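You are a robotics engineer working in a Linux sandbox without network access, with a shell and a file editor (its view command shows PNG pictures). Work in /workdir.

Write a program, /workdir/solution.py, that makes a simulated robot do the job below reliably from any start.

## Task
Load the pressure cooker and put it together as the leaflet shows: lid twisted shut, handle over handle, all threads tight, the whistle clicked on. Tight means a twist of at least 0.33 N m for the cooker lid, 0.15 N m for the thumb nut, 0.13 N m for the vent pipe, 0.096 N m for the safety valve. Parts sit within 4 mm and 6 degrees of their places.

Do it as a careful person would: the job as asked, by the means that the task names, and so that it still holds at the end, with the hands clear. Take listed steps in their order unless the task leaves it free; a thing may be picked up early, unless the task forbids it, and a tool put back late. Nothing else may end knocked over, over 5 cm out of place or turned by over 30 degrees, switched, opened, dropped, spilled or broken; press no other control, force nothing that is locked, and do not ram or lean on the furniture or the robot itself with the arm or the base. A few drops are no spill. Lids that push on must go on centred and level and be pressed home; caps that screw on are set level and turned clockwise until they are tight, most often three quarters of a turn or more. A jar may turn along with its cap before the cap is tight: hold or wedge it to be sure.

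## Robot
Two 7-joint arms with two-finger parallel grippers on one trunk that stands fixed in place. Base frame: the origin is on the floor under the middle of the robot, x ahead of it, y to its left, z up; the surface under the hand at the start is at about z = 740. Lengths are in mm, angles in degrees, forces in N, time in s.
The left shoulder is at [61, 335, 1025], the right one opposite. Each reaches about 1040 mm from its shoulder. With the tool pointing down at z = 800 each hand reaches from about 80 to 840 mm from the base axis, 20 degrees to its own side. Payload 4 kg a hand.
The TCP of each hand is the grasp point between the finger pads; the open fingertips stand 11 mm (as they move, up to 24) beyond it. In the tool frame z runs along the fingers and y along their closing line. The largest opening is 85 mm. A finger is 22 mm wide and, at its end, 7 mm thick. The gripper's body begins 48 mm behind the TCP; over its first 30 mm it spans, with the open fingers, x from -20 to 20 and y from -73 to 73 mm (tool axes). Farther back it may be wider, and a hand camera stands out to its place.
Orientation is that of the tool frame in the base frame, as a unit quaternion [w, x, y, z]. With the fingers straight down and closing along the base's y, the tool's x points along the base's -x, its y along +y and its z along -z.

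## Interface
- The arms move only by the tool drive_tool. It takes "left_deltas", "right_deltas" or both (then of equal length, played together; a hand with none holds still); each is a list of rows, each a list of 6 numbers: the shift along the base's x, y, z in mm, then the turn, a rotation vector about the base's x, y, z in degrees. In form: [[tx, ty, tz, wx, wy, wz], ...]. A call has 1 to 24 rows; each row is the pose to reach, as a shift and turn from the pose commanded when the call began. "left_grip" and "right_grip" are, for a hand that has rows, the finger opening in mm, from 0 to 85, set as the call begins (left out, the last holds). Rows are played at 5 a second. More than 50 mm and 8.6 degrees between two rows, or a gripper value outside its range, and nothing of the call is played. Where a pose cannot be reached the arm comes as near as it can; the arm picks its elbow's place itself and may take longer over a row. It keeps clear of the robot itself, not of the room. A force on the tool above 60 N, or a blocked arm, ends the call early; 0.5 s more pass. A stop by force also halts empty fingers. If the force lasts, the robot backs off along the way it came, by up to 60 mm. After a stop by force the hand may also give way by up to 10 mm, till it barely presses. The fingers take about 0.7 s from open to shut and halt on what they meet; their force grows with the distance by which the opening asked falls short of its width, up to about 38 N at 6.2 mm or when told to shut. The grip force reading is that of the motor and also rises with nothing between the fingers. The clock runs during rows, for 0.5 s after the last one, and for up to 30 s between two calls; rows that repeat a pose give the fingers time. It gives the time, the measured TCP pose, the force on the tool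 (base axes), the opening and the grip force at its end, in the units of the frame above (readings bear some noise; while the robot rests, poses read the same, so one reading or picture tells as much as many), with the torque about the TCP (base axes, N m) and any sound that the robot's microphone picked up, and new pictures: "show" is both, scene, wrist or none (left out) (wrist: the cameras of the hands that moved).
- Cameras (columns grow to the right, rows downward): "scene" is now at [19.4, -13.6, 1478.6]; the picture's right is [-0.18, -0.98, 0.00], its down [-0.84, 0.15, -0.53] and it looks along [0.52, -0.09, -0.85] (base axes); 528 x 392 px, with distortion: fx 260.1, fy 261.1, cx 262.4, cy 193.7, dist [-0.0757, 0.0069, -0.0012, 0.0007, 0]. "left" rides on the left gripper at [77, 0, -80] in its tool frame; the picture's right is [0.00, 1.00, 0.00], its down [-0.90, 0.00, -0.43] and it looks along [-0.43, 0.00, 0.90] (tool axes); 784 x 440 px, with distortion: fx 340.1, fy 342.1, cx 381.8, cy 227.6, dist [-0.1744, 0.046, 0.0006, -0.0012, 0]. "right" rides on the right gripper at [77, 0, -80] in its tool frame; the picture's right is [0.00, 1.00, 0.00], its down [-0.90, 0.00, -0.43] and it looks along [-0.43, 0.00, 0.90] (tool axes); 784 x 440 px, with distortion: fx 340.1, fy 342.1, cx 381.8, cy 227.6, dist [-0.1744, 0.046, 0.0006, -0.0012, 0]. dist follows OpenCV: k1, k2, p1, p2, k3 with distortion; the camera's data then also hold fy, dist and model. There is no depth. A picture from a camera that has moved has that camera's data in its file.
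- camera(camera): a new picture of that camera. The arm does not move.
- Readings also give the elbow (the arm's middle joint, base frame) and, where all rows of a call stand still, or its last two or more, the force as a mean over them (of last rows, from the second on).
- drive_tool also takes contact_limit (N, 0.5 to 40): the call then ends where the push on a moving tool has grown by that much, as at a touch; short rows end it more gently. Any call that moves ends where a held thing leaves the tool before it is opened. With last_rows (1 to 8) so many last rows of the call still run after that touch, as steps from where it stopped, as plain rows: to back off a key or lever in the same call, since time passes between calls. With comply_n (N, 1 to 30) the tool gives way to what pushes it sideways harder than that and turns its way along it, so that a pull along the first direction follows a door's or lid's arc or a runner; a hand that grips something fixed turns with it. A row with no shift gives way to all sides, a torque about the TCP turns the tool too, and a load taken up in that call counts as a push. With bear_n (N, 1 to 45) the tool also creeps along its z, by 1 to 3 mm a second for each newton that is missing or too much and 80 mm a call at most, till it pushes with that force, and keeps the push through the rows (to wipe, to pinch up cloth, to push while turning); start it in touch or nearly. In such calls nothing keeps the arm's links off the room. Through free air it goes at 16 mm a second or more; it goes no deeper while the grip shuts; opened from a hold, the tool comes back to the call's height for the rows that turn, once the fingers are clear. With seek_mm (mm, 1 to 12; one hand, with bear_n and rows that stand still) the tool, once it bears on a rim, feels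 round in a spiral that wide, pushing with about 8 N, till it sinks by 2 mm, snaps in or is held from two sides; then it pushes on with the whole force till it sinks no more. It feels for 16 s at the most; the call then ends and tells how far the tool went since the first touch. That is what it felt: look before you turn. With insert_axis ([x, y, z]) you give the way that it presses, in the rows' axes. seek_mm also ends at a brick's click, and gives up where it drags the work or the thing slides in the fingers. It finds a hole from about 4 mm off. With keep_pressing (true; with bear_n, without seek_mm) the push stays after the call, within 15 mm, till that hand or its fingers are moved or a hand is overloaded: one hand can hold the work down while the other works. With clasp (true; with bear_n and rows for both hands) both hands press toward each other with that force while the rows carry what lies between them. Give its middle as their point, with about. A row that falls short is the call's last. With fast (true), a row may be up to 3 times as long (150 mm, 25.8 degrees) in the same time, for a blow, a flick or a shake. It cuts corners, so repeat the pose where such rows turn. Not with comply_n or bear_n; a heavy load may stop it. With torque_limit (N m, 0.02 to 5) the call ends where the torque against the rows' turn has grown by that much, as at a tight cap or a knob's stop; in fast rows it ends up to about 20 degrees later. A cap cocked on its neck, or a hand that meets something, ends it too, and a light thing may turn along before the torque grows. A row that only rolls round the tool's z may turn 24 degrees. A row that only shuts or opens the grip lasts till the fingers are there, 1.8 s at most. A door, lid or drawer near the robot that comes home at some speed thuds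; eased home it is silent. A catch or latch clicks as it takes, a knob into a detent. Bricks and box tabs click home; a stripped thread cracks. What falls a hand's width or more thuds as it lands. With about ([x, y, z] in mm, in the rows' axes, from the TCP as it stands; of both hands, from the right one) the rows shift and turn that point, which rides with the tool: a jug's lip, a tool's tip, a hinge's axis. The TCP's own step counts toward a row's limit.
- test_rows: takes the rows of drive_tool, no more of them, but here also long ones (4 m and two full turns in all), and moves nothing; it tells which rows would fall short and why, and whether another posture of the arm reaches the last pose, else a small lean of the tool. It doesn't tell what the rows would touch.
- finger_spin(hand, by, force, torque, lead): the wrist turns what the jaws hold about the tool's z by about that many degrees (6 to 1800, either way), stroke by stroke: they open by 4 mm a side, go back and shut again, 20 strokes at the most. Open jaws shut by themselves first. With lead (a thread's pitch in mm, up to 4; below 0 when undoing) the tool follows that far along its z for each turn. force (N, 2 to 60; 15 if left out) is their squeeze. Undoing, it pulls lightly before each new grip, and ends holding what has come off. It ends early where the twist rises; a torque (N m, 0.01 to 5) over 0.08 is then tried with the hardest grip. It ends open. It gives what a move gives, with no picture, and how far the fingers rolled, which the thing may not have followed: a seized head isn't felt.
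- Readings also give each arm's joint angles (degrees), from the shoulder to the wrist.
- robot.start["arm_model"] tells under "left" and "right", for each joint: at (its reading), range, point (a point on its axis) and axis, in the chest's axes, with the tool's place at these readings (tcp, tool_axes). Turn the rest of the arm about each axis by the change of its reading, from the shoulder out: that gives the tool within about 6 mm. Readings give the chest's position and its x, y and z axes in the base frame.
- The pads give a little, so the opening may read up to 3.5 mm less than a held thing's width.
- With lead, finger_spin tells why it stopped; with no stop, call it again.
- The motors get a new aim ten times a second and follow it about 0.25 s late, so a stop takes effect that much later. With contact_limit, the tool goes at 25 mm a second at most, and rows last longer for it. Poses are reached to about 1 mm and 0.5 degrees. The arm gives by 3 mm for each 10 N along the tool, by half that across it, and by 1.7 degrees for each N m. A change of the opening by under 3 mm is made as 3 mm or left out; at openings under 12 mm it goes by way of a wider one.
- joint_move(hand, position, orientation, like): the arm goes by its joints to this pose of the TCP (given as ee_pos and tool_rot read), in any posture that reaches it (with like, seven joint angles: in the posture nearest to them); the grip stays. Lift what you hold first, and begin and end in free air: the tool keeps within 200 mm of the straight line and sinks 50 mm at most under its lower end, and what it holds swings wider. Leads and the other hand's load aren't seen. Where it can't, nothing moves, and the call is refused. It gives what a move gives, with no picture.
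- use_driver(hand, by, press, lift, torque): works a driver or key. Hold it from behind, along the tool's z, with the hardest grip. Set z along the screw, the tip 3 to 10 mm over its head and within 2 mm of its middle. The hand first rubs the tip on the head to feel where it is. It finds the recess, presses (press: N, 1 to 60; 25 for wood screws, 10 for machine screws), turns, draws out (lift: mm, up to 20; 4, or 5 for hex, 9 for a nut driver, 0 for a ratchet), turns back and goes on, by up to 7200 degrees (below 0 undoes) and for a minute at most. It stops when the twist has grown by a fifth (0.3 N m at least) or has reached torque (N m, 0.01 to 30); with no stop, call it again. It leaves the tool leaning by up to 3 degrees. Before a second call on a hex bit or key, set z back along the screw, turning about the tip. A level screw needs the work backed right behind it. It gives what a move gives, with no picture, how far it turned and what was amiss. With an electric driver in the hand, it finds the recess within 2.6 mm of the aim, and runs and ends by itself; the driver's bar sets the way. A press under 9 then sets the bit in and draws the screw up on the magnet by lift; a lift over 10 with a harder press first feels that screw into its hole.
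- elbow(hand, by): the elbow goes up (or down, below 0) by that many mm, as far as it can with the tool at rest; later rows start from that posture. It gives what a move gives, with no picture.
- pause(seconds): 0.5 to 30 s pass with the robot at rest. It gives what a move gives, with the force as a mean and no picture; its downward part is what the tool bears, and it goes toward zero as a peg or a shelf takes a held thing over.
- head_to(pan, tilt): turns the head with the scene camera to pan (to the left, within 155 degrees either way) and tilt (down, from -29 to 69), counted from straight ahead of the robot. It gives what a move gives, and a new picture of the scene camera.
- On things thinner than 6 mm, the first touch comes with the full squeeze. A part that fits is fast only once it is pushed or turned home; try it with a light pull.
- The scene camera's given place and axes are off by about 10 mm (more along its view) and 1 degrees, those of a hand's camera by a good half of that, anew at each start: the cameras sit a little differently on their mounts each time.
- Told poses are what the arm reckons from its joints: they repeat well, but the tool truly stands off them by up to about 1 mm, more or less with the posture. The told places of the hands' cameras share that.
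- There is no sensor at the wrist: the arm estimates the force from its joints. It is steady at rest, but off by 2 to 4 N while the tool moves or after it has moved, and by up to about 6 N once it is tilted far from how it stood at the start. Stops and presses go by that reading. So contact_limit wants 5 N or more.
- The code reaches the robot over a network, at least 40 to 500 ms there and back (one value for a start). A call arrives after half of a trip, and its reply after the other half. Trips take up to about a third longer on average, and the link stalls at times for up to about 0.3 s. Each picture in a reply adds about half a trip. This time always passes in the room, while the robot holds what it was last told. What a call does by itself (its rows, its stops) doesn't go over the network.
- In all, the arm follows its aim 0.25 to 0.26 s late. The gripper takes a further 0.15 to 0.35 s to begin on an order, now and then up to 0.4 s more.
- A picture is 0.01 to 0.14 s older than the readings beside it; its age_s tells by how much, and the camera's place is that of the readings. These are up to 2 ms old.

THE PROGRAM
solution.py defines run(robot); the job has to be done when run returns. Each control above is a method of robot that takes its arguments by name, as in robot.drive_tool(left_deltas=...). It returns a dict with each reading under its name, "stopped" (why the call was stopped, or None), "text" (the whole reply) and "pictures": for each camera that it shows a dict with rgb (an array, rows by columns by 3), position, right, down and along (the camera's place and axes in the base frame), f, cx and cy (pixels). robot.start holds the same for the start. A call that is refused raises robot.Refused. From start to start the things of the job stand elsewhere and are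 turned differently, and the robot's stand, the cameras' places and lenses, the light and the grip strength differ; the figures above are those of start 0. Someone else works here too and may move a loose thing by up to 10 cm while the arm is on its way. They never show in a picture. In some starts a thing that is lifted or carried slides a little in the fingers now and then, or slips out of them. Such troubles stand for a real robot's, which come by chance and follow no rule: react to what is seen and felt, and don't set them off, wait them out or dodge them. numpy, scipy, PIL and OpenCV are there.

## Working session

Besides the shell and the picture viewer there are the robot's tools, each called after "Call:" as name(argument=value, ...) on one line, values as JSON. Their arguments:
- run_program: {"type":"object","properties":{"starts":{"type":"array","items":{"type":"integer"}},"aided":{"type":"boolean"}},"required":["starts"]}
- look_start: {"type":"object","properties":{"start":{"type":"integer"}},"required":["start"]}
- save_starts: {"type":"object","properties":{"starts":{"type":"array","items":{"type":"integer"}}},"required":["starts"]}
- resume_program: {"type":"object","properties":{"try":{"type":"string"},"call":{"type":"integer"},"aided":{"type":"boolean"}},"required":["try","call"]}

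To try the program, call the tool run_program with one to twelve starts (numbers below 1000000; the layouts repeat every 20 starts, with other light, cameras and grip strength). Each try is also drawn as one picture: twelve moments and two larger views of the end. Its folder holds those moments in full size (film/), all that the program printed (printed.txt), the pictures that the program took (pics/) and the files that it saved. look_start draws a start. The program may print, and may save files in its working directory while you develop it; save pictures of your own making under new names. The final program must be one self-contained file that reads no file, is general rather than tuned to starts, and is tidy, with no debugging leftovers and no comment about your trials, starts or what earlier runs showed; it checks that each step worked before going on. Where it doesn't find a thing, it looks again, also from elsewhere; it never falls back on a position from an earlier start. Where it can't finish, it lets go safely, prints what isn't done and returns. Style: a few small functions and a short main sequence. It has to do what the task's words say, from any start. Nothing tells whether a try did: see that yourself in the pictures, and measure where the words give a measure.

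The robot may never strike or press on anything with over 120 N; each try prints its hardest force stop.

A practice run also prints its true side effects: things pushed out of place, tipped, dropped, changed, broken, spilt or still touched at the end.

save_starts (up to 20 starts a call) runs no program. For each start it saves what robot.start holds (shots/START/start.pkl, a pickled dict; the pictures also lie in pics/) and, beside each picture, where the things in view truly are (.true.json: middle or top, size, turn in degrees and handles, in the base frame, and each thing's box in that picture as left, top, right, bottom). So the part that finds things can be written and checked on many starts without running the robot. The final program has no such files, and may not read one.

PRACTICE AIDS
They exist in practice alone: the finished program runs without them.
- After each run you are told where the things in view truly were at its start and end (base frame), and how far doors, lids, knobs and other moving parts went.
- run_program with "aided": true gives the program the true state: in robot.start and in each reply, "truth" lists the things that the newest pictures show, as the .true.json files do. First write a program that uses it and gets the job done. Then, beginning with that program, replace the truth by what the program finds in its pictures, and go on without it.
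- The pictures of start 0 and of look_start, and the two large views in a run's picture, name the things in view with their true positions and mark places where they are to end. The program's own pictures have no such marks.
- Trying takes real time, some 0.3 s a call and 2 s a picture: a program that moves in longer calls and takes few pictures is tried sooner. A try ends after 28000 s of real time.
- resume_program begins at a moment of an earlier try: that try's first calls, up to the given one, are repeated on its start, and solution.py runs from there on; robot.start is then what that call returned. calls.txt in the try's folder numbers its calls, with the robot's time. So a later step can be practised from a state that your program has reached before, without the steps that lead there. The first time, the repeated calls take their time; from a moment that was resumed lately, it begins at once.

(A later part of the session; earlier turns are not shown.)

```bash
cd /workdir/dev; cat p6_find.py; cat p1_geo.py; cat d2.py; cat lg.sh; cat dig.sh
```

```text
# ---------------------------------------------------------------- finding and picking

class Part:
    """A thing of the job: its look, its grips (hand poses in its own frame) and where it was last seen.

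    home is where it was first picked; looks holds the ways in which it may lie now; mistaken holds places
    where something else was taken for it.
    """

    def __init__(self, name, shape, opening, width, grips, floor=TRAY):
        self.name, self.shape, self.opening, self.width, self.grips, self.floor = name, shape, opening, width, grips, floor
        self.upright, self.pose, self.home, self.looks, self.tried, self.mistaken = shape, None, None, [], [], []


def around(step, y, z, first=0):
    return [pose(rz=a) @ pose(0, y, z) for a in range(first, first + 360, step)]


def others(arm, part):
    return [thing for thing in (arm.pot, *arm.things) if thing is not part and thing.pose is not None]


def spot(arm, view, part, near, radius):
    """The part's pose within radius of near, if the view shows it there; notes how it lies."""
    for other in others(arm, part):
        if near[2, 3] < TRAY + 11:
            view.hide_shape(other.shape, other.pose)
    fits = []
    for shape in part.looks or [part.shape]:
        T, score = view.search(shape, level(near, facing=0), radius)
        score *= 1.3 if len(shape.tips) == 1 else 1
        for turn in (0, -2.5, 2.5) if shape.period == 360 else (0,):
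            if score > .45:
                found, met = refine([view], shape, T @ pose(rz=turn))
                fits.append((score + .3 * met, shape, found))
    if fits:
        _, part.shape, T = max(fits, key=lambda fit: fit[0])
        return T


OVERVIEWS = (0, 190, 1120, 90), (0, 400, 1050, 90), (60, 230, 1080, 180), (-40, 0, 1100, 90), (-120, 300, 1080, 180)


def survey(arm, parts):
    """Looks over the arm's side of the table until all of the parts have been seen."""
    middle = arm.pot.pose if arm.pot.pose is not None else pose(500)
    for x, y, z, facing in OVERVIEWS:
        if all(part.pose is not None for part in parts):
            break
        place = pose(middle[0, 3] + x, middle[1, 3] + y * arm.side, z, rz=facing * arm.side)
        view = arm.look(arm.within_reach(place), grip=85)
        for part in parts:
            if part.pose is None:
                for T in part.mistaken:
                    view.hide_shape(part.shape, T)
                part.pose = spot(arm, view, part, level(place, part.floor) @ pose(60), 340)


def find_tray(arm, parts):
    """Finds the parts on the arm's side, and the tray on which most of them lie."""
    survey(arm, parts)
    seen = [part.pose[:2, 3] for part in parts if part.pose is not None]
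    if not seen:
        raise Failure('the tray is not to be seen')
    near = pose(*np.mean(seen, 0), TABLE)
    view = arm.look(arm.within_reach(level(near, 1120, 90 * arm.side) @ pose(-110)))
    T = max((view.search(TRAY_RIM, near @ pose(rz=a), 110) for a in range(-90, 90, 2)), key=lambda fit: fit[1])[0]
    arm.tray = refine([view], TRAY_RIM, T)[0]


def ground(arm, T):
    """The height of the tray or the table under T."""
    trays = [tray for tray in (arm.tray, arm.other.tray) if tray is not None]
    return TRAY if any((abs(inv(tray) @ T)[:2, 3] < TRAY_RIM.edges[:, :2].max(0)).all() for tray in trays) else TABLE


def side_on(arm, T):
    """The yaw, from T's, that has the camera at T's side and is the easier on the wrist."""
    return 90 * np.sign(wrap(arm.easy_yaw(T) - yaw(T)))


def close_look(arm, part, aside=-.3):
    top, facing = part.pose @ pose(z=part.shape.top), None
    if part.shape.size > 100:
        top, facing, aside = top @ pose(25), yaw(top) + side_on(arm, top), aside / 3
    places = [arm.vantage(top, more + 170 + min(1.5 * part.shape.size, 80), facing, aside) for more in (0, 50, 100, 150)]
    return arm.look(next((place for place in places if not arm.fouls(place)), places[-1]), grip=85)


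def locate(arm, part):
    """Finds the part where it was last seen, or near there, or anywhere; gives the view that shows it."""
    for attempt in range(6):
        survey(arm, [part])
        if part.pose is None:
            break
        last, view = part.pose, close_look(arm, part, .3 if attempt % 2 else -.3)
        T = spot(arm, view, part, last, 50 if part.shape in ON_POT and last[2, 3] > TRAY + 50 else 15)
        if T is not None and part is not arm.pot and part.shape.size > 20 and view.met(part.shape, T) < .6:
            T = refine([view], part.shape, T, part.shape.loose, reaches=(16, 8, 4, 2))[0]
        if T is not None and view.met(part.shape, T) > .5:
            part.pose = T
            return view
        part.pose = spot(arm, view, part, level(last, part.floor), 140)
        if attempt > 1:
            part.pose = None
            part.mistaken.append(last)
    part.mistaken.clear()
    raise Elsewhere(f'the {part.name} is not to be seen')


def spare_grips(part, grips):
    """Ways to take a small part when something stands in the way of its usual grips."""
    if part.shape is WASHER:
        return around(15, 0, 22)
    if part.upright not in FALLEN:
        return []
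    sides = grips if len(part.shape.tips) == 1 else around(10, 0, grips[0][2, 3])
    return [pose(z=6.5) @ grip for grip in grips] + [grip @ pose(x) for grip in sides for x in (-6, 6)]


def choose_grip(arm, part):
    """The grip that is easy on the wrist, clear of other things and has not failed yet."""
    def cost(grip):
        hand = level(part.pose @ grip)
        return (abs(wrap(yaw(hand) - arm.easy_yaw(hand))) + 30 * max(0, clash(hand, part.opening, points) + 8)
                + 20 * max(0, arm.overreach(hand)) + sum(150 for facing in part.tried if abs(wrap(yaw(hand) - facing, 180)) < 25))

    points = np.vstack([apply(arm.tray, TRAY_RIM.edges[:, :3]),
                        *(apply(thing.pose, thing.shape.edges[:, :3]) for thing in others(arm, part))])
    grips = around(180, 0, 26.3) if len(part.shape.tips) == 1 else part.grips
    usual, spare = min(grips, key=cost), min(spare_grips(part, grips) or grips, key=cost)
    return usual if cost(usual) < cost(spare) + (220 if part.shape is WASHER else 50) else spare


def measure(arm, views, part):
    """Fixes the part's pose from two views; a level part is taken to stand on the nearest known surface."""
    seen = [part.pose, views[1].search(part.shape, part.pose, 10)[0]]
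    T, met = refine(views, part.shape, part.pose, part.shape.loose, reaches=(6, 6, 3, 2), seen=seen)
    floor = part.floor if part.floor > TRAY and T[2, 3] > TRAY + 4 else ground(arm, T)
    if norm(lean(T)) < 2.5 and abs(T[2, 3] - floor) < 3:
        T, met = refine(views, part.shape, level(T, floor))
    if met < .4:
        raise Trouble(f'the {part.name} is not where it was')
    part.pose, part.home = T, T if part.home is None else part.home


def drag_clear(arm, handle, hand):
    """Draws the handle sideways off the tray's rim, under the shut fingertips."""
    inward = np.sign((inv(handle.pose) @ arm.tray)[1, 3]) * handle.pose[:3, 1]
    way = inward if ground(arm, handle.pose) == TRAY else -inward
    arm.travel(level(hand, handle.pose[2, 3] + HANDLE.top + FINGERTIP + 10), grip=0)
    arm.lower(18, force=5)
    arm.drive([pose(*d * way[:2]) @ arm.aim for d in np.r_[0, 0, 0, 0, 4:25:4]], bear_n=8)


def pick(arm, part):
    view = locate(arm, part)
    if part.shape is WASHER:
        part.pose = level(part.pose, facing=wrap(yaw(arm.tray), 90))
    grip = choose_grip(arm, part)
    if arm.overreach(level(part.pose @ grip)) > 0:
        raise Elsewhere(f'the {part.name} is out of reach')
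    if part.looks and arm.fouls(level(part.pose @ grip), part.opening, -5):
        raise Trouble(f'the {part.name} lies too near the pot')
    above = level(part.pose @ grip, part.pose[2, 3] + part.shape.top + 55 + min(part.shape.size / 2, 50))
    measure(arm, [view, arm.look(arm.within_reach(above), grip=part.opening)], part)
    goal = level(part.pose @ grip)
    goal[2, 3] = max(goal[2, 3], ground(arm, goal) + FINGERTIP - 1.5)
    if part.shape is HANDLE and clash(goal, part.opening, apply(arm.tray, TRAY_RIM.edges[:, :3])) > 0:
        drag_clear(arm, part, goal)
        raise Trouble("the handle lay against the tray's rim")
    arm.settle(arm.within_reach(pose(z=part.shape.top + 4 + FINGERTIP - grip[2, 3]) @ goal))
    if not arm.move(pose(*(goal - arm.pose)[:3, 3]) @ arm.aim, step=4, contact_limit=6):
        short = (arm.pose - goal)[2, 3]
        if short > (6 if part.upright in FALLEN else 4):
            part.tried.append(yaw(goal))
            raise Trouble(f'the fingers met something at the {part.name}')
        arm.rise(2.5 if part.upright in FALLEN else 1)
    if abs(arm.grip(0) - part.width) > 3:
        part.tried.append(yaw(goal))
        arm.grip(part.opening)
        raise Trouble(f'the {part.name} was not gripped')
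    arm.part, arm.held = part, inv(level(goal, arm.pose[2, 3])) @ part.pose


def put_down(arm, place):
    """Sets what the hand holds down at this place."""
    part, goal = arm.part, place @ inv(arm.held)
    arm.travel(arm.within_reach(pose(z=30) @ goal))
    arm.move(pose(z=-12) @ goal, step=3, contact_limit=5)
    part.pose = place
    arm.grip(part.opening)
    arm.rise(60)


def quarter_turn(arm, waist):
    """Turns the part at the free place so that its x side comes up, taking it with the hand laid far over."""
    low, pivot = arm.free @ pose(-1.5, ry=66) @ pose(-11, 0, FINGERTIP), arm.free @ pose(z=waist)
    arm.travel(pose(z=45) @ low, grip=44)
    arm.settle(pose(z=6) @ low)
    arm.lower(10, step=1.5)
    arm.rise(1)
    arm.grip(0)
    turned = pivot @ pose(ry=-88) @ inv(pivot) @ arm.pose
    arm.go(pose(z=30) @ arm.aim, pose(z=30) @ turned, step=15)
    arm.go(pose(z=16 - waist) @ turned, step=5)
    arm.lower(12, step=1.5)
    arm.grip(38)
    arm.rise(45)


def fetch(arm, part):
    """Picks and lifts the part; one that has fallen over or is held by a spare grip is first stood on the free place."""
    for _ in range(3):
        pick(arm, part)
        arm.rise(40)
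        if part.upright not in FALLEN or (not part.shape.tips and abs(arm.held @ part.grips[0])[:3, 3].max() < 3):
            return
        put_down(arm, arm.free @ pose(rz=yaw(arm.held) - wrap(yaw(arm.held), part.shape.period or 1)))
        for waist in part.shape.tips:
            quarter_turn(arm, waist)
    raise Trouble(f'the {part.name} does not stand up')
"""Loads a pressure cooker and puts it together with two arms and their hand cameras.

Poses are 4x4 matrices in the base frame (mm, degrees). A part's frame lies in the middle of its
bottom. A hand's frame lies at its TCP, with z up when the fingers point down, y along the closing
line and the camera on the -x side.
"""
from contextlib import suppress

import cv2
import numpy as np
from numpy.linalg import inv, norm
from scipy.ndimage import gaussian_filter1d
from scipy.spatial.transform import Rotation

TABLE, TRAY, TRAVEL = 740., 744., 990.
REACH, WRIST, FINGERTIP = 726., 309.5, 23.5
CAMERA = np.array([-77., 0., 80.])
FLIP = np.diag([-1., 1., -1.])


class Failure(Exception):
    """The job cannot go on."""


class Trouble(Failure):
    """A step went wrong, but may be tried again."""


class Elsewhere(Trouble):
    """A part is out of this arm's sight or reach."""


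# ---------------------------------------------------------------- geometry

def pose(x=0., y=0., z=0., rx=0., ry=0., rz=0.):
    T = np.eye(4)
    T[:3, :3], T[:3, 3] = cv2.Rodrigues(np.radians([rx, ry, rz]))[0], (x, y, z)
    return T


def apply(T, points):
    return np.asarray(points, float) @ T[:3, :3].T + T[:3, 3]


def rotvec(R):
    return Rotation.from_matrix(R).as_rotvec(degrees=True)


def heading(v):
    return np.degrees(np.arctan2(v[1], v[0]))


def wrap(angle, period=360.):
    return (angle + period / 2) % period - period / 2


def lean(T):
    """The turn about a level axis that takes the vertical to T's z."""
    axis = np.cross([0, 0, 1], T[:3, 2])
    return axis / (norm(axis) + 1e-12) * np.degrees(np.arccos(np.clip(T[2, 2], -1, 1)))


def yaw(T):
    return heading(pose(0, 0, 0, *-lean(T))[:3, :3] @ T[:3, 0])


def level(T, z=None, facing=None):
    """T set upright, at another height or heading if these are given."""
    return pose(T[0, 3], T[1, 3], T[2, 3] if z is None else z, rz=yaw(T) if facing is None else facing)


def apart(A, B):
    return norm(A[:2, 3] - B[:2, 3])


TN = {'pot': 'pressure cooker', 'trivet': 'ring trivet', 'cover': 'pan cover', 'lid': 'cooker lid', 'handle': 'lid handle', 'washer': 'fibre washer', 'whistle': 'whistle weight'}
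_versus = versus
def versus(robot, name, T, period=0): return _versus(robot, TN.get(name, name), T, period)
G = {}
def wrapf(name, after):
    f = globals()[name]
    def g(*a, **k):
        try: r = f(*a, **k)
        except Trouble as e:
            log(f'  !{name} #{G["r"].n}:', e); raise
        after(r, *a, **k); return r
    globals()[name] = g
def vs(part):
    if part.pose is None: return None
    if part.shape in (SHUT_POT, HANDLED_POT): return versus(G['r'], 'lid', part.pose @ LID_SEAT, 360)
    return versus(G['r'], part.name, part.pose, part.shape.period)
def mets(views, part): return ' '.join('%.2f' % v.met(part.shape, part.pose) for v in views)
wrapf('measure', lambda r, arm, views, part: log('  measure', [v.n for v in views], vs(part), 'met', mets(views, part)))
wrapf('track', lambda r, views, base: log('  track', [v.n for v in views], vs(base), 'met', mets(views, base)))
wrapf('locate', lambda r, arm, part: part is arm.pot and log('  locate', r.n, vs(part), 'met', mets([r], part)))
wrapf('inspect', lambda r, arm, part, seat, *a, **k: log('  inspect', fmt(inv(seat) @ r), '|', versus(G['r'], part.name, arm.pot.pose @ r, part.shape.period)))
wrapf('get_bearings', lambda r, arm: log('cal', arm.name, arm.mount[:3, 3], rotvec(arm.mount[:3, :3]).round(2).tolist(), vs(arm.pot)))
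wrapf('pick', lambda r, arm, part: log('  picked #%d' % G['r'].n, 'w', arm.width, 'held', fmt(arm.held), 'yaw %.0f j7 %.0f' % (yaw(arm.pose), arm.joints[6])))
_fit = fit
def fit(arm, part, *a):
    log(f'== {part.name} #{G["r"].n} t{G["r"].clock:.0f}'); _fit(arm, part, *a)
_spot = spot
def spot(arm, view, part, near, radius):
    T = _spot(arm, view, part, near, radius)
    if T is None or 20 < radius < 300: log('  spot', view.n, part.name, radius, None if T is None else versus(G['r'], part.name, T))
    return T
_lower = Arm.lower
def lower(self, *a, **k):
    r = _lower(self, *a, **k); log('  lower #%d' % G['r'].n, r, fmt(self.pose if self.held is None else self.pose @ self.held), self.force); return r
Arm.lower = lower
_run = run
def run(robot):
    G['r'] = Spy(robot); _run(G['r']); log('clock', G['r'].clock)
def lie(part): return ('up', 'side', 'upended')[len(part.shape.tips)]
def tilt_of(part):
    ts = [t for t in G['r'].truth if t['name'] == TN.get(part.name, part.name)]
    t = ts and min(ts, key=lambda t: norm(np.array(t['centre'][:2]) - part.pose[:2, 3]))
    return t and (t['tilt'], t['centre'])
wrapf('locate', lambda r, arm, part: part.looks and log('  lies', r.n, part.name, lie(part), fmt(part.pose), tilt_of(part)))
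wrapf('quarter_turn', lambda r, arm, waist: log('  quarter', waist, arm.joints))
#!/bin/bash
# lg.sh run from to hand
python3 - "$@" <<'P'
import sys,re
run,a,b,h=sys.argv[1],int(sys.argv[2]),int(sys.argv[3]),sys.argv[4]
for blk in re.split(r'^(?=#\d+ )',open(f'/workdir/runs/{run}/log.txt').read(),flags=re.M)[1:]:
    n=int(blk.split()[0][1:])
    if a<=n<=b:
        L=blk.split('\n'); g=lambda k:next((l.split(': ',1)[1] for l in L if l.startswith(f'{h}_{k}')),'')
        ex=[l[:110] for l in L[1:] if l and not l.startswith(('clock','left','right','chest','head','taken'))]
        print(L[0].replace(h+'_','').replace("'",'').replace('drive_tool ','')[:130],'|',g('ee_pos'),'F',g('contact_force'),'T',g('torque'),'w',g('gripper_width'),*ex)
P
#!/bin/bash
cd /workdir/runs; for d in $1_*; do echo "$d $(awk '/^==/{printf "|%s ", substr($2,1,3)} /^  torque/{printf "T%.2f ", $2} /^shut/{printf "pot%.1f rel%.1f ", $3-$2, $4-$3} /^  slip/{for(i=1;i<=NF;i++) if($i=="gap") printf "%s ", $(i+1)} /screwed/{printf "[%s%s] ", substr($2,1,1), $4} /heard: /{s=$0; sub(/.*heard: /,"",s); split(s,w," "); printf "<%s> ", w[1]} /^  !/{printf "! "} /^  press/{v=$NF; if (v=="]") v=$(NF-1); p=v+0} END{printf "P%.0f", p}' $d/dev.txt | sed -E 's/\|(tri|dal|ric|cov|gas) (\|(tri|dal|ric|cov|gas) )*\|/|/g')"; done
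```

```bash
cd /workdir/dev; cat p2_shapes.py; ls ../runs | tail -12; for d in ../runs/064_*; do echo == $d; cat $d/dev.txt | grep -v "^  fit" | head -50; done | cut -c1-200 | head -120
```

```text
# ---------------------------------------------------------------- what the parts look like
# An edge is a row of point, tangent and the side from which it shows (zero: from any side).

def ring(r, z, side=0, at=(0, 0)):
    a = np.linspace(0, 2 * np.pi, int(14 + r), endpoint=False)
    c, s, o = np.cos(a), np.sin(a), 0 * a
    return np.c_[r * c + at[0], r * s + at[1], o + z, -s, c, o, side * c, side * s, o]


def outline(corners, z, side=0, gap=4.):
    """The edges along a chain of corners that runs counter-clockwise."""
    rows = []
    for a, b in zip(np.array(corners[:-1], float), np.array(corners[1:], float)):
        n = max(3, int(norm(b - a) / gap))
        tx, ty = (b - a) / norm(b - a)
        rows += [[*(a + (b - a) * (i + .5) / n), z, tx, ty, 0, side * ty, -side * tx, 0] for i in range(n)]
    return np.array(rows)


def bar(x0, x1, half, z, side=0):
    return outline([(x0, -half), (x1, -half), (x1, half), (x0, half), (x0, -half)], z, side)


def hexagon(z, side=0):
    return outline([11.5 * np.array([np.cos(a), np.sin(a)]) for a in np.radians(range(0, 361, 60))], z, side)


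def moved(T, edges):
    return np.c_[apply(T, edges[:, :3]), edges[:, 3:6] @ T[:3, :3].T, edges[:, 6:] @ T[:3, :3].T]


class Shape:
    """Edges, thin bright rims, and patches (colour, points that have it, points that have not).

    A shape that is not round repeats after period degrees and has a round core to be found by first.
    sway tells by about how many degrees it may lie tilted about its x and its y; in_hand is its look between the fingers.
    For a part that has fallen over, tips holds the height of its waist before each quarter turn that stands it up.
    """

    def __init__(self, edges, *patches, rims=(), period=0, core=None, sway=(3, 3), in_hand=None, tips=()):
        self.edges, self.patches, self.period, self.core = np.vstack([*rims, *edges]), patches, period, core or self
        self.in_hand, self.tips = in_hand or self, tips
        self.is_rim = np.arange(len(self.edges)) < sum(map(len, rims))
        r, angle = norm(self.edges[:, :2], axis=1), heading(self.edges.T)
        self.size, self.top = r.max(), self.edges[:, 2].max()
        self.sway = sway if self.size > 20 else (.1, .1)
        self.loose = 5, 5, 5, *self.sway, 5
        pieces = [r < 92, r > 92] if r.min() < 76 else [abs(wrap(angle - a)) < 13 for a in range(0, 360, 20)]
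        self.hulls = [np.r_[p, p * [1, 1, 0]] for p in (self.edges[piece, :3] for piece in pieces) if len(p)]


RED, YELLOW, DARK, PALE, GREY = range(5)
SKIRT = [ring(89.3, 18.9, -1), ring(75, 18.8), ring(57.1, 27.6)]
BOSS = (-34.4, 35.9)
DOME, BRACKET = [*SKIRT, ring(14, 38.8), ring(12.2, 28.8, 0, BOSS)], bar(42, 128, 11.7, 30.9)
LID_SEAT, LID_OPEN, PITCH = pose(z=116.7), 46., 1.25
HANDLE_SEAT = LID_SEAT @ pose(104, 0, 31.1)
SPOKES = [moved(pose(rz=a), outline([(50, 4), (4, 4), (4, 50)], 5)) for a in (0, 90, 180, 270)]
GRIP_BAR = [bar(-64, 88.3, 14.05, 13, -1), bar(-64, 88.3, 14.05, 0, 1)]
HOLES = [(DARK, ring(1, 13, 0, (x, 0)), ring(7, 13, 0, (x, 0))) for x in (0, -50)]
POT_HANDLE = np.vstack([outline([(98, -13), (195, -13), (195, 13), (98, 13)], z, side) for z, side in ((98, -1), (87, 1))])
POT_DARK = DARK, bar(105, 185, 6, 95), outline([(105, -24), (205, -24), (205, 24), (105, 24)], 95)
POT_RIM = [ring(87.2, 125.2, -1), ring(75, 130)]
SEALED_RIM = [ring(86.8, 131, -1), ring(78.6, 131), ring(75, 130)]

TRAY_RIM = Shape([bar(-158.5, 158.5, 148.5, 12)])
POT = Shape([*POT_RIM, POT_HANDLE], POT_DARK, period=360, core=Shape(POT_RIM))
HANDLE_END = Shape([POT_HANDLE[POT_HANDLE[:, 0] > 140]],
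                   (DARK, bar(168, 188, 7, 95), outline([(160, -24), (206, -24), (206, 24), (160, 24)], 95)))
SEALED_POT = Shape([*SEALED_RIM, POT_HANDLE], POT_DARK, period=360, core=Shape(SEALED_RIM))
TRIVET = Shape(SPOKES, rims=[ring(53.7, 17)], period=90, core=Shape([ring(53.7, 17)]),
               in_hand=Shape([*SPOKES, ring(54.7, 16.3, -1), ring(52.6, 18.5, 1), ring(54.8, 2, 1)]))
PAN = Shape([ring(55.8, 42.2, -1), ring(54.3, 43.8, 1), ring(55.1, 5.5, 1)])
DAL = Shape([], (YELLOW, ring(35, 26), ring(64, 42)), rims=[ring(54.7, 43.3)], in_hand=PAN)
RICE = Shape([], (PALE, ring(35, 26), ring(64, 42)), (GREY, ring(35, 26), ring(64, 42)), rims=[ring(54.7, 43)], in_hand=PAN)
COVER = Shape([ring(55.4, 7.3), ring(10.7, 25)], (PALE, ring(40, 7), ring(64, 7)))
GASKET = Shape([ring(86.5, 6, -1), ring(86.5, .5, 1), ring(78.5, 6, 1), ring(78.5, .5, -1)],
               (DARK, ring(82.6, 4), np.r_[ring(72, 4), ring(94, 4)]))
LID = Shape([*DOME, BRACKET], period=360, core=Shape(SKIRT))
SHUT_RIM = Shape([moved(LID_SEAT, edges) for edges in SKIRT])
SHUT_POT = Shape([moved(LID_SEAT, edges) for edges in (*DOME, BRACKET)], period=360, core=SHUT_RIM)
HANDLED_POT = Shape([*(moved(LID_SEAT, edges) for edges in DOME), *(moved(HANDLE_SEAT, edges) for edges in GRIP_BAR)],
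                    period=360, core=SHUT_RIM)
HANDLE = Shape([*GRIP_BAR, ring(3.4, 13), ring(3.4, 13, 0, (-50, 0))], *HOLES, period=360,
               core=Shape([ring(3.4, 13)], HOLES[0]), sway=(.3, 3))
NUT_FACE = (YELLOW, ring(8, 12), ring(18, 6)), (DARK, ring(1, 13), ring(8, 12))
NUT = Shape([ring(11.8, 13.2, -1), ring(11.8, 4, 1), ring(3, 13.2)], *NUT_FACE)
WASHER = Shape([ring(12, 2.9, -1), ring(12, 1.2, 1), ring(4.35, 2.9, 1)], (RED, ring(8, 2.9), np.r_[ring(16, 2), ring(1, 2)]))
VALVE_CAP = RED, np.r_[ring(1, 15.5), ring(5, 15.5)], ring(12, 12)
VALVE_BODY = YELLOW, ring(9, 11), ring(17, 6)
VALVE = Shape([hexagon(12.6, -1), hexagon(.6, 1), ring(7.7, 16, -1)], VALVE_CAP, VALVE_BODY, period=60,
              core=Shape([ring(7.7, 16)], VALVE_CAP, VALVE_BODY))
VENT_BODY = GREY, np.r_[ring(7, 12), ring(2, 30)], ring(18, 4)
VENT = Shape([hexagon(12.8), hexagon(0, 1), ring(3.7, 32.4)], VENT_BODY, period=60,
             core=Shape([ring(10.4, 12.8), ring(3.7, 32.4)], VENT_BODY))
WHISTLE = Shape([ring(10.5, 32, -1), ring(13, 1.5, 1), ring(11.6, 23.5, 1)], (DARK, np.r_[ring(2, 33), ring(8, 33)], ring(19, 28)))
ON_POT = {TRIVET: 4, DAL: 16, RICE: 54, COVER: 92, GASKET: 125, LID: 117}

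# Small parts that have fallen over. On its side, a part has its top toward x and its frame under its waist.
WAIST = 8.5


def on_side(drums, *patches):
    """A part made of drums (radius, from, to), with the streaks of light along them; the first drum bears it."""
    height, edges = drums[0][0], []
    for r, start, end in drums:
        edges += [ring(r - .5, z, 1) for z in (start, end) if r > 5]
        for z in np.arange(start + 2, end - 1, 1.5 if r < 5 else 3.5):
            edges.append(ring(r, z, 1)[::3])
            edges[-1][:, 3:6] = 0, 0, 1
    core = Shape([ring(.1, height)], (patches[0][0], ring(4, 2 * height), ring(28, height)))
    return Shape([moved(pose(-WAIST, 0, height, ry=90), rows) for rows in edges], *patches,
                 period=360, core=core, sway=(.1, .1), tips=(height,))


VALVE_FOOT = YELLOW, ring(8, 16), ring(19, 10)
FALLEN = {
    NUT: [on_side([(11.8, 4, 13.2), (6.5, 0, 4)], (YELLOW, np.r_[bar(-3, 3, 9, 18), bar(-7, -6, 4, 15)], bar(-13, 9, 15, 12))),
          Shape([ring(11.8, 9.2, -1), ring(11.8, 0, 1), ring(6.5, 13.2), ring(3.5, 13.2)], *NUT_FACE, tips=(4.7, 11.8))],
    VALVE: [on_side([(10.5, .6, 12.6), (7.7, 12.6, 16)], (YELLOW, bar(-6, 2, 8, 16), bar(-13, 12, 15, 10)),
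                    (RED, bar(5.5, 6.5, 4, 16), bar(-6, 2, 5, 20))),
            Shape([hexagon(16, -1), hexagon(3.4, 1), ring(4.5, 16)], VALVE_FOOT, period=60,
                  core=Shape([ring(4.5, 16)], VALVE_FOOT), tips=(7.5, 10.5))],
    VENT: [on_side([(10.5, 0, 12.8), (3.7, 15, 32.4)], (GREY, bar(-6, 2, 5, 20), bar(-16, 30, 17, 10)),
                   *((GREY, bar(9, 21, 1, 13), outline([(10, y), (28, y)], 10)) for y in (-8, 8)))],
    WHISTLE: [on_side([(13, 0, 23.5), (10.5, 23.5, 32)], (GREY, bar(-5, 11, 5, 25), bar(-17, 33, 20, 13)),
                      (DARK, bar(17, 23, 8, 17), bar(10, 30, 15, 17))),
              Shape([ring(13, 34), ring(4.7, 34)], (PALE, ring(9, 34), np.r_[ring(1, 34), ring(18, 34)]), tips=(25.5, 13))]}
060_start5673
061_start1013
061_start3451
062_start13
063_start340
063_start351
063_start352
063_start354
064_start340
064_start351
064_start352
064_start354
== ../runs/064_start340
cal left [-2.8  0.7 -0.5] [0.27, -0.08, -0.2] [412.0 -90.4 740.0] y1.9 t0.0 err [ 0.5 -0.5  0. ] -0.1
cal right [ -1.1   0.7 -11.2] [0.15, 0.08, 0.21] [411.3 -90.1 740.0] y1.9 t0.0 err [-0.2 -0.2  0. ] -0.1
== trivet #38 t79
  measure [40, 42] [353.2 -302.7 744.0] y-1.6 t0.0 err [0.2 0.3 0. ] -0.6 met 1.00 0.86
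  picked #47 w 3.6 held [-0.0 53.5 -30.4] y-135.0 t0.0 yaw 133 j7 -46
inject drop 8.223244813599958 27.243588654707196
  #50 drive_tool: heard: thud
  locate 57 [411.0 -90.0 740.0] y1.8 t0.0 err [-0.5 -0.1 -0. ] -0.2 met 0.99
  track [59] [411.0 -90.1 740.0] y1.8 t0.0 err [-0.5 -0.3 -0. ] -0.2 met 0.99
  track [61] [411.1 -89.8 740.0] y1.8 t0.0 err [-0.4  0.  -0. ] -0.2 met 0.98
  track [63] [410.9 -90.1 740.0] y1.8 t0.0 err [-0.6 -0.2 -0. ] -0.2 met 0.99
  !inspect #63: the trivet does not sit right
  draw_over #63 [10.1 -1.3  8.3] [421.0 -91.4 748.3] y-2.9 t3.1 err [0.  0.6 0.3] 0.1 tt4
  done 0.0 [-0.0 53.5 -30.4] y-135.0 t0.0
  locate 73 [410.7 -90.3 740.0] y1.8 t0.0 err [-0.8 -0.4 -0. ] -0.2 met 0.99
  track [75] [411.0 -90.2 740.0] y1.8 t0.0 err [-0.5 -0.3 -0. ] -0.2 met 0.99
  inspect [-1.1 -0.3 -0.7] y-4.4 t1.2 | [410.0 -90.5 743.3] y-2.6 t1.2 err [-1.  -0.5 -0.7] -0.6
== dal pan #75 t145
  measure [77, 79] [511.7 -334.2 744.0] y0.0 t0.0 err [-0.3 -0.2  0. ] met 1.00 0.98
  picked #84 w 4.3 held [0.0 53.5 -54.5] y180.0 t0.0 yaw -180 j7 -12
inject 5.623309544033543 58.75912382866593
  #87 held [-0.1 52.8 -55.3] y-180.0 t0.3 | [396.9 -132.2 908.8] y35.0 t0.5 err [-0.1 -0.2 -0.2] tt1
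  track [87] [411.0 -90.1 740.0] y1.8 t0.0 err [-0.5 -0.2 -0. ] -0.2 met 0.97
  #89 held [-0.2 52.8 -55.1] y-180.0 t0.3 | [413.4 -85.0 879.8] y35.2 t0.2 err [-0.6 -0.   0.8]
  track [87, 89] [411.0 -90.1 740.0] y1.6 t0.0 err [-0.6 -0.3  0. ] -0.4 met 0.97 0.98
  lower #96 True [414.8 -87.9 768.1] y34.9 t13.8 [ 1.8 -0.1 -2.2]
  track [104] [410.9 -90.2 740.0] y1.8 t0.0 err [-0.7 -0.3  0. ] -0.2 met 0.99
  inspect [-0.6 1.6 -0.7] y-0.0 t1.0 | [410.2 -88.6 755.3] y1.8 t1.0 err [ 0.2  0.4 -0.7]
== rice pan #104 t188
  measure [106, 108] [354.5 -460.9 744.0] y-0.0 t0.0 err [-0.5  0.1 -0. ] met 0.90 0.90
  picked #113 w 4.1 held [-0.0 53.5 -54.2] y-165.0 t0.0 yaw 166 j7 -10
inject 7.151962649254637 328.13133057951023
  #116 held [-0.3 52.8 -55.2] y-164.6 t0.9 | [400.0 -138.5 908.5] y50.5 t1.1 err [-1.   0.5 -0.5] tt1
  track [116] [410.9 -90.1 740.0] y1.7 t0.0 err [-0.7 -0.2  0. ] -0.3 met 0.97
  #118 held [-0.7 52.9 -54.8] y-164.6 t0.3 | [416.3 -91.5 879.3] y50.6 t0.4 err [-0.7  0.5 -0.7] tt1
  track [116, 118] [411.0 -90.1 740.0] y1.5 t0.0 err [-0.6 -0.2  0. ] -0.5 met 0.97 0.98
  lower #125 True [416.1 -91.8 797.7] y50.6 t1.5 [ 1.8  0.1 -0.8]
  track [130] [410.9 -90.3 740.0] y1.7 t0.0 err [-0.6 -0.4  0. ] -0.3 met 0.98
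  track [132] [410.5 -90.1 740.0] y1.8 t0.0 err [-1.  -0.2  0. ] -0.2 met 0.98
  track [134] [411.0 -90.3 740.0] y1.7 t0.0 err [-0.5 -0.4  0. ] -0.3 met 0.98
  !inspect #134: the rice pan does not sit right
  take_out #134 [ 4.8 -1.3 56.4] [415.8 -91.6 796.4] y1.7 t5.8 err [ 0.8 -0.6 -0.6] tt8
  locate 142 [410.2 -89.5 740.0] y1.6 t0.0 err [-1.3  0.4  0. ] -0.4 met 1.00
  track [144] [410.4 -89.6 740.0] y1.6 t0.0 err [-1.1  0.2  0. ] -0.4 met 0.98
  track [146] [410.3 -89.6 740.0] y1.6 t0.0 err [-1.2  0.3  0. ] -0.4 met 0.99
  track [148] [410.6 -89.8 740.0] y1.6 t0.0 err [-0.9  0.1  0. ] -0.4 met 0.99
  !inspect #148: the rice pan does not sit right
  take_out #148 [ 5.1 -1.1 56.5] [415.7 -90.8 796.5] y1.6 t6.0 err [ 1.7  0.2 -0.5] tt7
  locate 156 [409.9 -89.1 740.0] y1.5 t0.0 err [-0.6  0.8  0. ] -0.5 met 0.99
  track [158] [410.1 -89.0 740.0] y1.5 t0.0 err [-0.5  0.8  0. ] -0.5 met 0.99
== ../runs/064_start351
cal left [ 3.7 -6.7 19.2] [-0.16, -0.11, 0.47] [534.2 -118.1 740.0] y-2.6 t0.0 err [-0.4 -0.9  0. ] 0.4
  locate 22 [533.9 -118.0 740.0] y-2.5 t0.0 err [-0.6 -0.8 -0. ] 0.5 met 0.98
  measure [22, 24] [533.9 -117.9 740.0] y-2.6 t0.0 err [-0.7 -0.7 -0. ] 0.4 met 0.99 0.92
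  picked #29 w 12.0 held [-0.0 -81.0 -141.3] y-54.0 t0.0 yaw 51 j7 86
  locate 34 [473.7 -69.6 740.0] y-2.7 t0.0 err [-0.9 -0.4 -0. ] 0.3 met 0.97
cal right [-1.4  1.2  8.2] [-0.16, 0.29, 0.29] [472.9 -70.6 740.0] y-2.6 t0.0 err [-1.7 -1.4  0. ] 0.4
== trivet #52 t94
  measure [54, 56] [447.1 -358.6 744.0] y2.6 t0.0 err [-0.9 -0.6 -0. ] -0.4 met 1.00 0.94
  picked #61 w 3.6 held [0.0 53.5 -30.6] y-135.0 t0.0 yaw 138 j7 -30
inject drop 7.8678533082701865 130.96128533985288
  #64 drive_tool: heard: thud
  locate 71 [472.9 -70.6 740.0] y-2.6 t0.0 err [-1.7 -1.4  0. ] 0.4 met 0.99
  track [73] [473.0 -70.7 740.0] y-2.6 t0.0 err [-1.6 -1.5  0. ] 0.4 met 1.00
  track [75] [472.7 -70.7 740.0] y-2.6 t0.0 err [-1.8 -1.5  0. ] 0.4 met 0.98
  track [77] [473.3 -70.8 740.0] y-2.6 t0.0 err [-1.3 -1.6  0. ] 0.4 met 0.99
  !inspect #77: the trivet does not sit right
  draw_over #77 [-8.4  8.6  6.9] [464.9 -62.2 746.9] y-11.9 t3.0 err [-1.1 -1.2 -1.1] 0.1 tt4
  done 0.0 [0.0 53.5 -30.6] y-135.0 t0.0
  locate 87 [473.0 -70.5 740.0] y-2.6 t0.0 err [-1.6 -1.3  0. ] 0.4 met 1.00
  track [89] [473.2 -70.5 740.0] y-2.6 t0.0 err [-1.4 -1.3  0. ] 0.4 met 1.00
  inspect [1.0 -0.4 0.9] y-9.0 t0.7 | [474.2 -70.9 744.9] y-11.6 t0.7 err [-0.8 -0.9  0.9] 0.4
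== dal pan #89 t165
  measure [91, 93] [608.1 -378.8 744.0] y0.0 t0.0 err [-0.9 -0.8  0. ] met 1.00 0.98
  picked #98 w 4.4 held [0.0 53.5 -53.4] y-180.0 t0.0 yaw -180 j7 -4
inject 5.792535485944539 173.44036787825917
  #101 held [0.9 53.0 -53.3] y179.4 t0.3 | [449.5 -116.0 909.7] y32.2 t0.6 err [-0.5 -1.  -0.3] tt1
  track [101] [472.9 -70.3 740.0] y-2.6 t0.0 err [-1.7 -1.1  0. ] 0.4 met 1.00
  #103 held [0.9 53.0 -53.0] y179.4 t0.3 | [468.4 -69.4 880.0] y32.2 t0.3 err [-0.6 -1.4  1. ] tt1
  track [101, 103] [473.0 -70.3 740.0] y-3.1 t0.0 err [-1.5 -1.1  0. ] -0.1 met 1.00 0.94
  lower #110 False [469.8 -70.6 767.9] y32.5 t13.6 [-1.   1.7  2.6]
  track [118] [472.9 -70.6 740.0] y-2.6 t0.0 err [-1.7 -1.4  0. ] 0.4 met 1.00
  inspect [-3.3 0.2 1.7] y0.0 t3.3 | [469.6 -70.3 757.8] y-2.6 t3.3 err [-1.4 -0.3 -1.2] tt5
== rice pan #118 t206
  measure [120, 122] [460.0 -516.1 744.0] y0.0 t0.0 err [-1.  -0.1  0. ] met 0.97 0.90
  picked #127 w 4.4 held [-0.0 53.5 -54.1] y-165.0 t0.0 yaw 166 j7 -1
inject 8.276970312137209 333.64381942723867
  #130 held [0.9 52.9 -54.4] y-165.2 t1.0 | [459.0 -120.5 910.6] y47.5 t1.1 err [-1.  -0.5  0.6] tt1
  track [130] [472.8 -70.2 740.1] y-2.6 t0.0 err [-1.8 -1.   0.1] 0.4 met 1.00
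  #132 held [0.5 52.8 -53.6] y-165.1 t1.3 | [478.6 -73.6 881.2] y48.0 t0.3 err [-0.4 -0.6  0.2] tt1
  track [130, 132] [473.0 -70.2 740.1] y-3.0 t0.0 err [-1.5 -1.   0.1] -0.0 met 1.00 0.96
  lower #139 True [476.9 -72.0 798.2] y48.2 t1.6 [-0.8  1.5  1.7]
  track [144] [473.1 -70.5 740.1] y-2.6 t0.0 err [-1.5 -1.3  0.1] 0.4 met 1.00
  track [146] [472.9 -70.7 740.1] y-2.6 t0.0 err [-1.6 -1.5  0.1] 0.4 met 0.98
  track [148] [473.3 -70.6 740.1] y-2.5 t0.0 err [-1.2 -1.4  0.1] 0.5 met 1.00
  !inspect #148: the rice pan does not sit right
  take_out #148 [ 4.3 -2.  56.7] [477.6 -72.6 796.7] y-2.5 t0.0 err [-0.4 -0.6 -2.3] tt1
  #153 held [1.5 53.4 -52.0] y-0.0 t2.6 | [472.0 -72.9 890.7] y-148.3 t2.5 err [-1.  -1.9 -0.3] tt2
  done 4.4 [1.5 53.4 -52.0] y-0.0 t2.6
  locate 164 [473.2 -70.6 740.1] y-2.5 t0.0 err [-1.4 -1.4  0.1] 0.5 met 0.99
  measure [166, 168] [459.7 -518.8 744.0] y0.0 t0.0 err [-1.3  0.2  0. ] met 1.00 0.89
== ../runs/064_start352
cal left [-3.5  1.3 -1.1] [-0.56, 0.18, 0.25] [611.9 4.5 740.0] y18.1 t0.0 err [-0.2  0.1  0. ] 0.1
  locate 22 [611.7 4.3 740.0] y18.1 t0.0 err [-0.4 -0.2 -0. ] 0.1 met 0.98
  measure [22, 24] [611.7 4.4 740.0] y18.0 t0.0 err [-0.4 -0.1 -0. ] 0.0 met 0.98 0.95
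  picked #29 w 12.7 held [-0.0 -81.0 -141.1] y-47.2 t0.0 yaw 66 j7 69
  locate 34 [560.1 28.1 740.0] y17.8 t0.0 err [-1.  -0.3 -0. ] -0.2 met 0.98
cal right [ 1.5 -4.1 12.9] [0.06, 0.87, -0.29] [560.5 28.2 740.0] y17.8 t0.0 err [-0.6 -0.3  0. ] -0.2
== trivet #52 t100
  measure [54, 56] [539.4 -205.5 744.0] y1.0 t0.0 err [ 0.4  0.5 -0. ] -0.0 met 1.00 0.97
  picked #61 w 3.7 held [-0.0 53.5 -30.0] y-135.0 t0.0 yaw 136 j7 -56
inject drop 4.122174916645715 120.44466671771752
  #64 drive_tool: heard: thud
  locate 71 [560.4 28.3 740.0] y17.7 t0.0 err [-0.7 -0.2 -0. ] -0.3 met 0.98
  track [73] [560.3 27.9 740.0] y17.7 t0.0 err [-0.8 -0.6 -0. ] -0.3 met 0.99
  track [75] [560.3 28.2 740.0] y17.8 t0.0 err [-0.8 -0.2 -0. ] -0.2 met 0.99
  track [77] [560.3 27.9 740.0] y17.8 t0.0 err [-0.8 -0.6 -0. ] -0.2 met 0.99
  !inspect #77: the trivet does not sit right
  draw_over #77 [-4.3  6.3  6.7] [556.0 34.2 746.7] y-8.5 t1.3 err [ 0.  -0.8 -1.3] 0.5 tt4
```

```bash
cd /workdir/dev; grep -n "take_out" ../runs/06[34]_*/dev.txt | cut -c1-200; ./lg.sh 064_start340 134 141 right | cut -c1-330
```

```text
../runs/064_start340/dev.txt:42:  take_out #134 [ 4.8 -1.3 56.4] [415.8 -91.6 796.4] y1.7 t5.8 err [ 0.8 -0.6 -0.6] tt8
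../runs/064_start340/dev.txt:48:  take_out #148 [ 5.1 -1.1 56.5] [415.7 -90.8 796.5] y1.6 t6.0 err [ 1.7  0.2 -0.5] tt7
../runs/064_start340/dev.txt:54:  take_out #162 [ 4.9 -1.  56.4] [414.9 -90.2 796.4] y1.5 t5.7 err [ 0.9 -0.2 -0.6] tt7
../runs/064_start340/dev.txt:60:  take_out #176 [ 4.7 -1.  56.3] [414.4 -89.5 796.3] y1.4 t5.4 err [ 1.4  0.5 -0.7] tt7
../runs/064_start340/dev.txt:66:  take_out #190 [ 4.8 -1.1 56.3] [414.2 -89.3 796.3] y1.2 t5.6 err [ 1.2 -0.3 -0.7] tt7
../runs/064_start340/dev.txt:72:  take_out #204 [ 4.7 -1.  56.2] [413.8 -88.9 796.2] y1.1 t5.4 err [ 1.8  0.1 -0.8] tt7
../runs/064_start340/dev.txt:78:  take_out #218 [ 4.8 -1.  56.5] [413.1 -88.5 796.5] y0.9 t5.6 err [ 1.1 -0.5 -0.5] tt7
../runs/064_start340/dev.txt:84:  take_out #232 [ 4.7 -1.  56.3] [412.5 -87.9 796.3] y0.7 t5.5 err [ 1.5  0.1 -0.7] tt7
../runs/064_start351/dev.txt:46:  take_out #148 [ 4.3 -2.  56.7] [477.6 -72.6 796.7] y-2.5 t0.0 err [-0.4 -0.6 -2.3] tt1
../runs/064_start352/dev.txt:46:  take_out #148 [ 1.5 -6.8 55.9] [561.9 21.1 795.9] y17.7 t5.2 err [ 0.9 -1.9 -1.1] tt8
../runs/064_start352/dev.txt:52:  take_out #162 [ 1.5 -6.7 56.1] [562.0 21.6 796.0] y17.7 t5.1 err [ 1.  -1.4 -1. ] tt8
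../runs/064_start352/dev.txt:58:  take_out #176 [ 1.4 -6.8 56.1] [561.8 20.9 796.1] y17.7 t5.3 err [ 0.8 -2.1 -0.9] tt8
../runs/064_start352/dev.txt:64:  take_out #190 [ 1.4 -6.8 55.9] [561.9 21.3 795.9] y17.7 t5.2 err [ 0.9 -1.7 -1.1] tt8
../runs/064_start352/dev.txt:70:  take_out #204 [ 1.5 -7.1 56. ] [562.1 21.0 795.9] y17.7 t5.6 err [ 1.1 -2.  -1.1] tt8
../runs/064_start352/dev.txt:76:  take_out #218 [ 1.5 -7.  55.9] [562.0 21.0 795.8] y17.7 t5.5 err [ 1.  -2.  -1.2] tt8
../runs/064_start352/dev.txt:82:  take_out #232 [ 1.5 -6.6 56.1] [562.0 21.5 796.0] y17.7 t5.0 err [ 1.  -1.5 -1. ] tt8
../runs/064_start354/dev.txt:27:  take_out #106 [-5.4 -3.7 19.8] [555.8 99.9 759.8] y177.0 t3.5 err [-0.2 -2.1 -2.2] tt4
../runs/064_start354/dev.txt:33:  take_out #119 [-5.1 -3.3 20.6] [555.9 100.6 760.6] y-10.9 t2.6 err [-0.1 -1.4 -1.4] tt4
../runs/064_start354/dev.txt:39:  take_out #132 [-5.2 -3.2 20.9] [555.6 100.4 761.0] y-10.9 t3.0 err [-0.4 -1.6 -1. ] tt4
../runs/064_start354/dev.txt:45:  take_out #145 [-5.5 -3.7 20. ] [555.7 99.6 760.0] y175.7 t3.5 err [-0.3 -1.4 -2. ] tt4
../runs/064_start354/dev.txt:51:  take_out #158 [-5.  -3.6 20.3] [555.8 99.2 760.4] y-10.2 t2.7 err [-0.2 -1.8 -1.6] tt4
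../runs/064_start354/dev.txt:57:  take_out #171 [-5.1 -3.9 19.5] [556.2 99.1 759.6] y-178.5 t3.2 err [ 0.2 -1.9 -2.4] tt4
../runs/064_start354/dev.txt:63:  take_out #184 [-5.3 -3.4 20.4] [555.4 99.3 760.4] y-9.9 t3.1 err [-0.6 -0.7 -1.6] tt4
../runs/064_start354/dev.txt:69:  take_out #198 [-5.2 -3.4 20.6] [555.3 98.5 760.6] y-9.8 t2.9 err [-0.7 -1.5 -1.4] tt4
#134 camera {camera: right} |  F  T  w 
#135 {deltas: ([-0.9, 46.6, -123.7, 0.0, 0.0, -57.3], 11), grip: 18.0} | [385.5, -47.4, 899.2] F [0.4, 0.0, 1.0] T [0.08, 0.06, -0.04] w 17.6
#136 {contact_limit: 8, deltas: ([-3.0, -0.0, -55.2, 6.6, 4.5, 0.0], 8)} | [382.3, -48.6, 850.2] F [2.0, -0.4, 1.3] T [-0.22, 0.28, 0.25] w 17.6 stopped in row 8 (right hand): the force on the tool changed by as much as was asked; the commanded pose now l
#137 {deltas: ([0.0, 0.0, 40.0, -0.0, -0.0, 0.0], 2)} | [382.5, -47.7, 891.0] F [2.1, 0.9, -1.2] T [-0.06, 0.22, -0.04] w 17.6
#138 {deltas: ([0.0, 0.0, 99.8, -7.3, -5.0, -0.0], 4)} | [382.1, -48.4, 990.3] F [0.7, 1.0, -1.0] T [-0.15, 0.24, -0.04] w 17.6
#139 joint_move {hand: right, position: [400.0, -400.0, 1080.0], orientation: [0.0, 0.8660254037844386, 0.5000000000000001, 0.0],  | [400.1, -400.2, 1080.5] F [1.7, 1.5, -0.7] T [-0.24, 0.17, -0.1] w 17.6
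#140 {deltas: ([-0.1, 0.2, -0.5, -0.2, -0.1, 0.2], 1)} | [400.2, -400.0, 1079.0] F [2.0, 1.1, -0.5] T [-0.15, 0.21, 0.0] w 17.6
#141 {deltas: ([61.0, 309.1, -52.8, 0.0, 0.0, 31.7], 9), grip: 85.0} | [460.7, -90.0, 1027.0] F [1.8, 0.9, 1.2] T [-0.09, 0.16, -0.03] w 84.8
```

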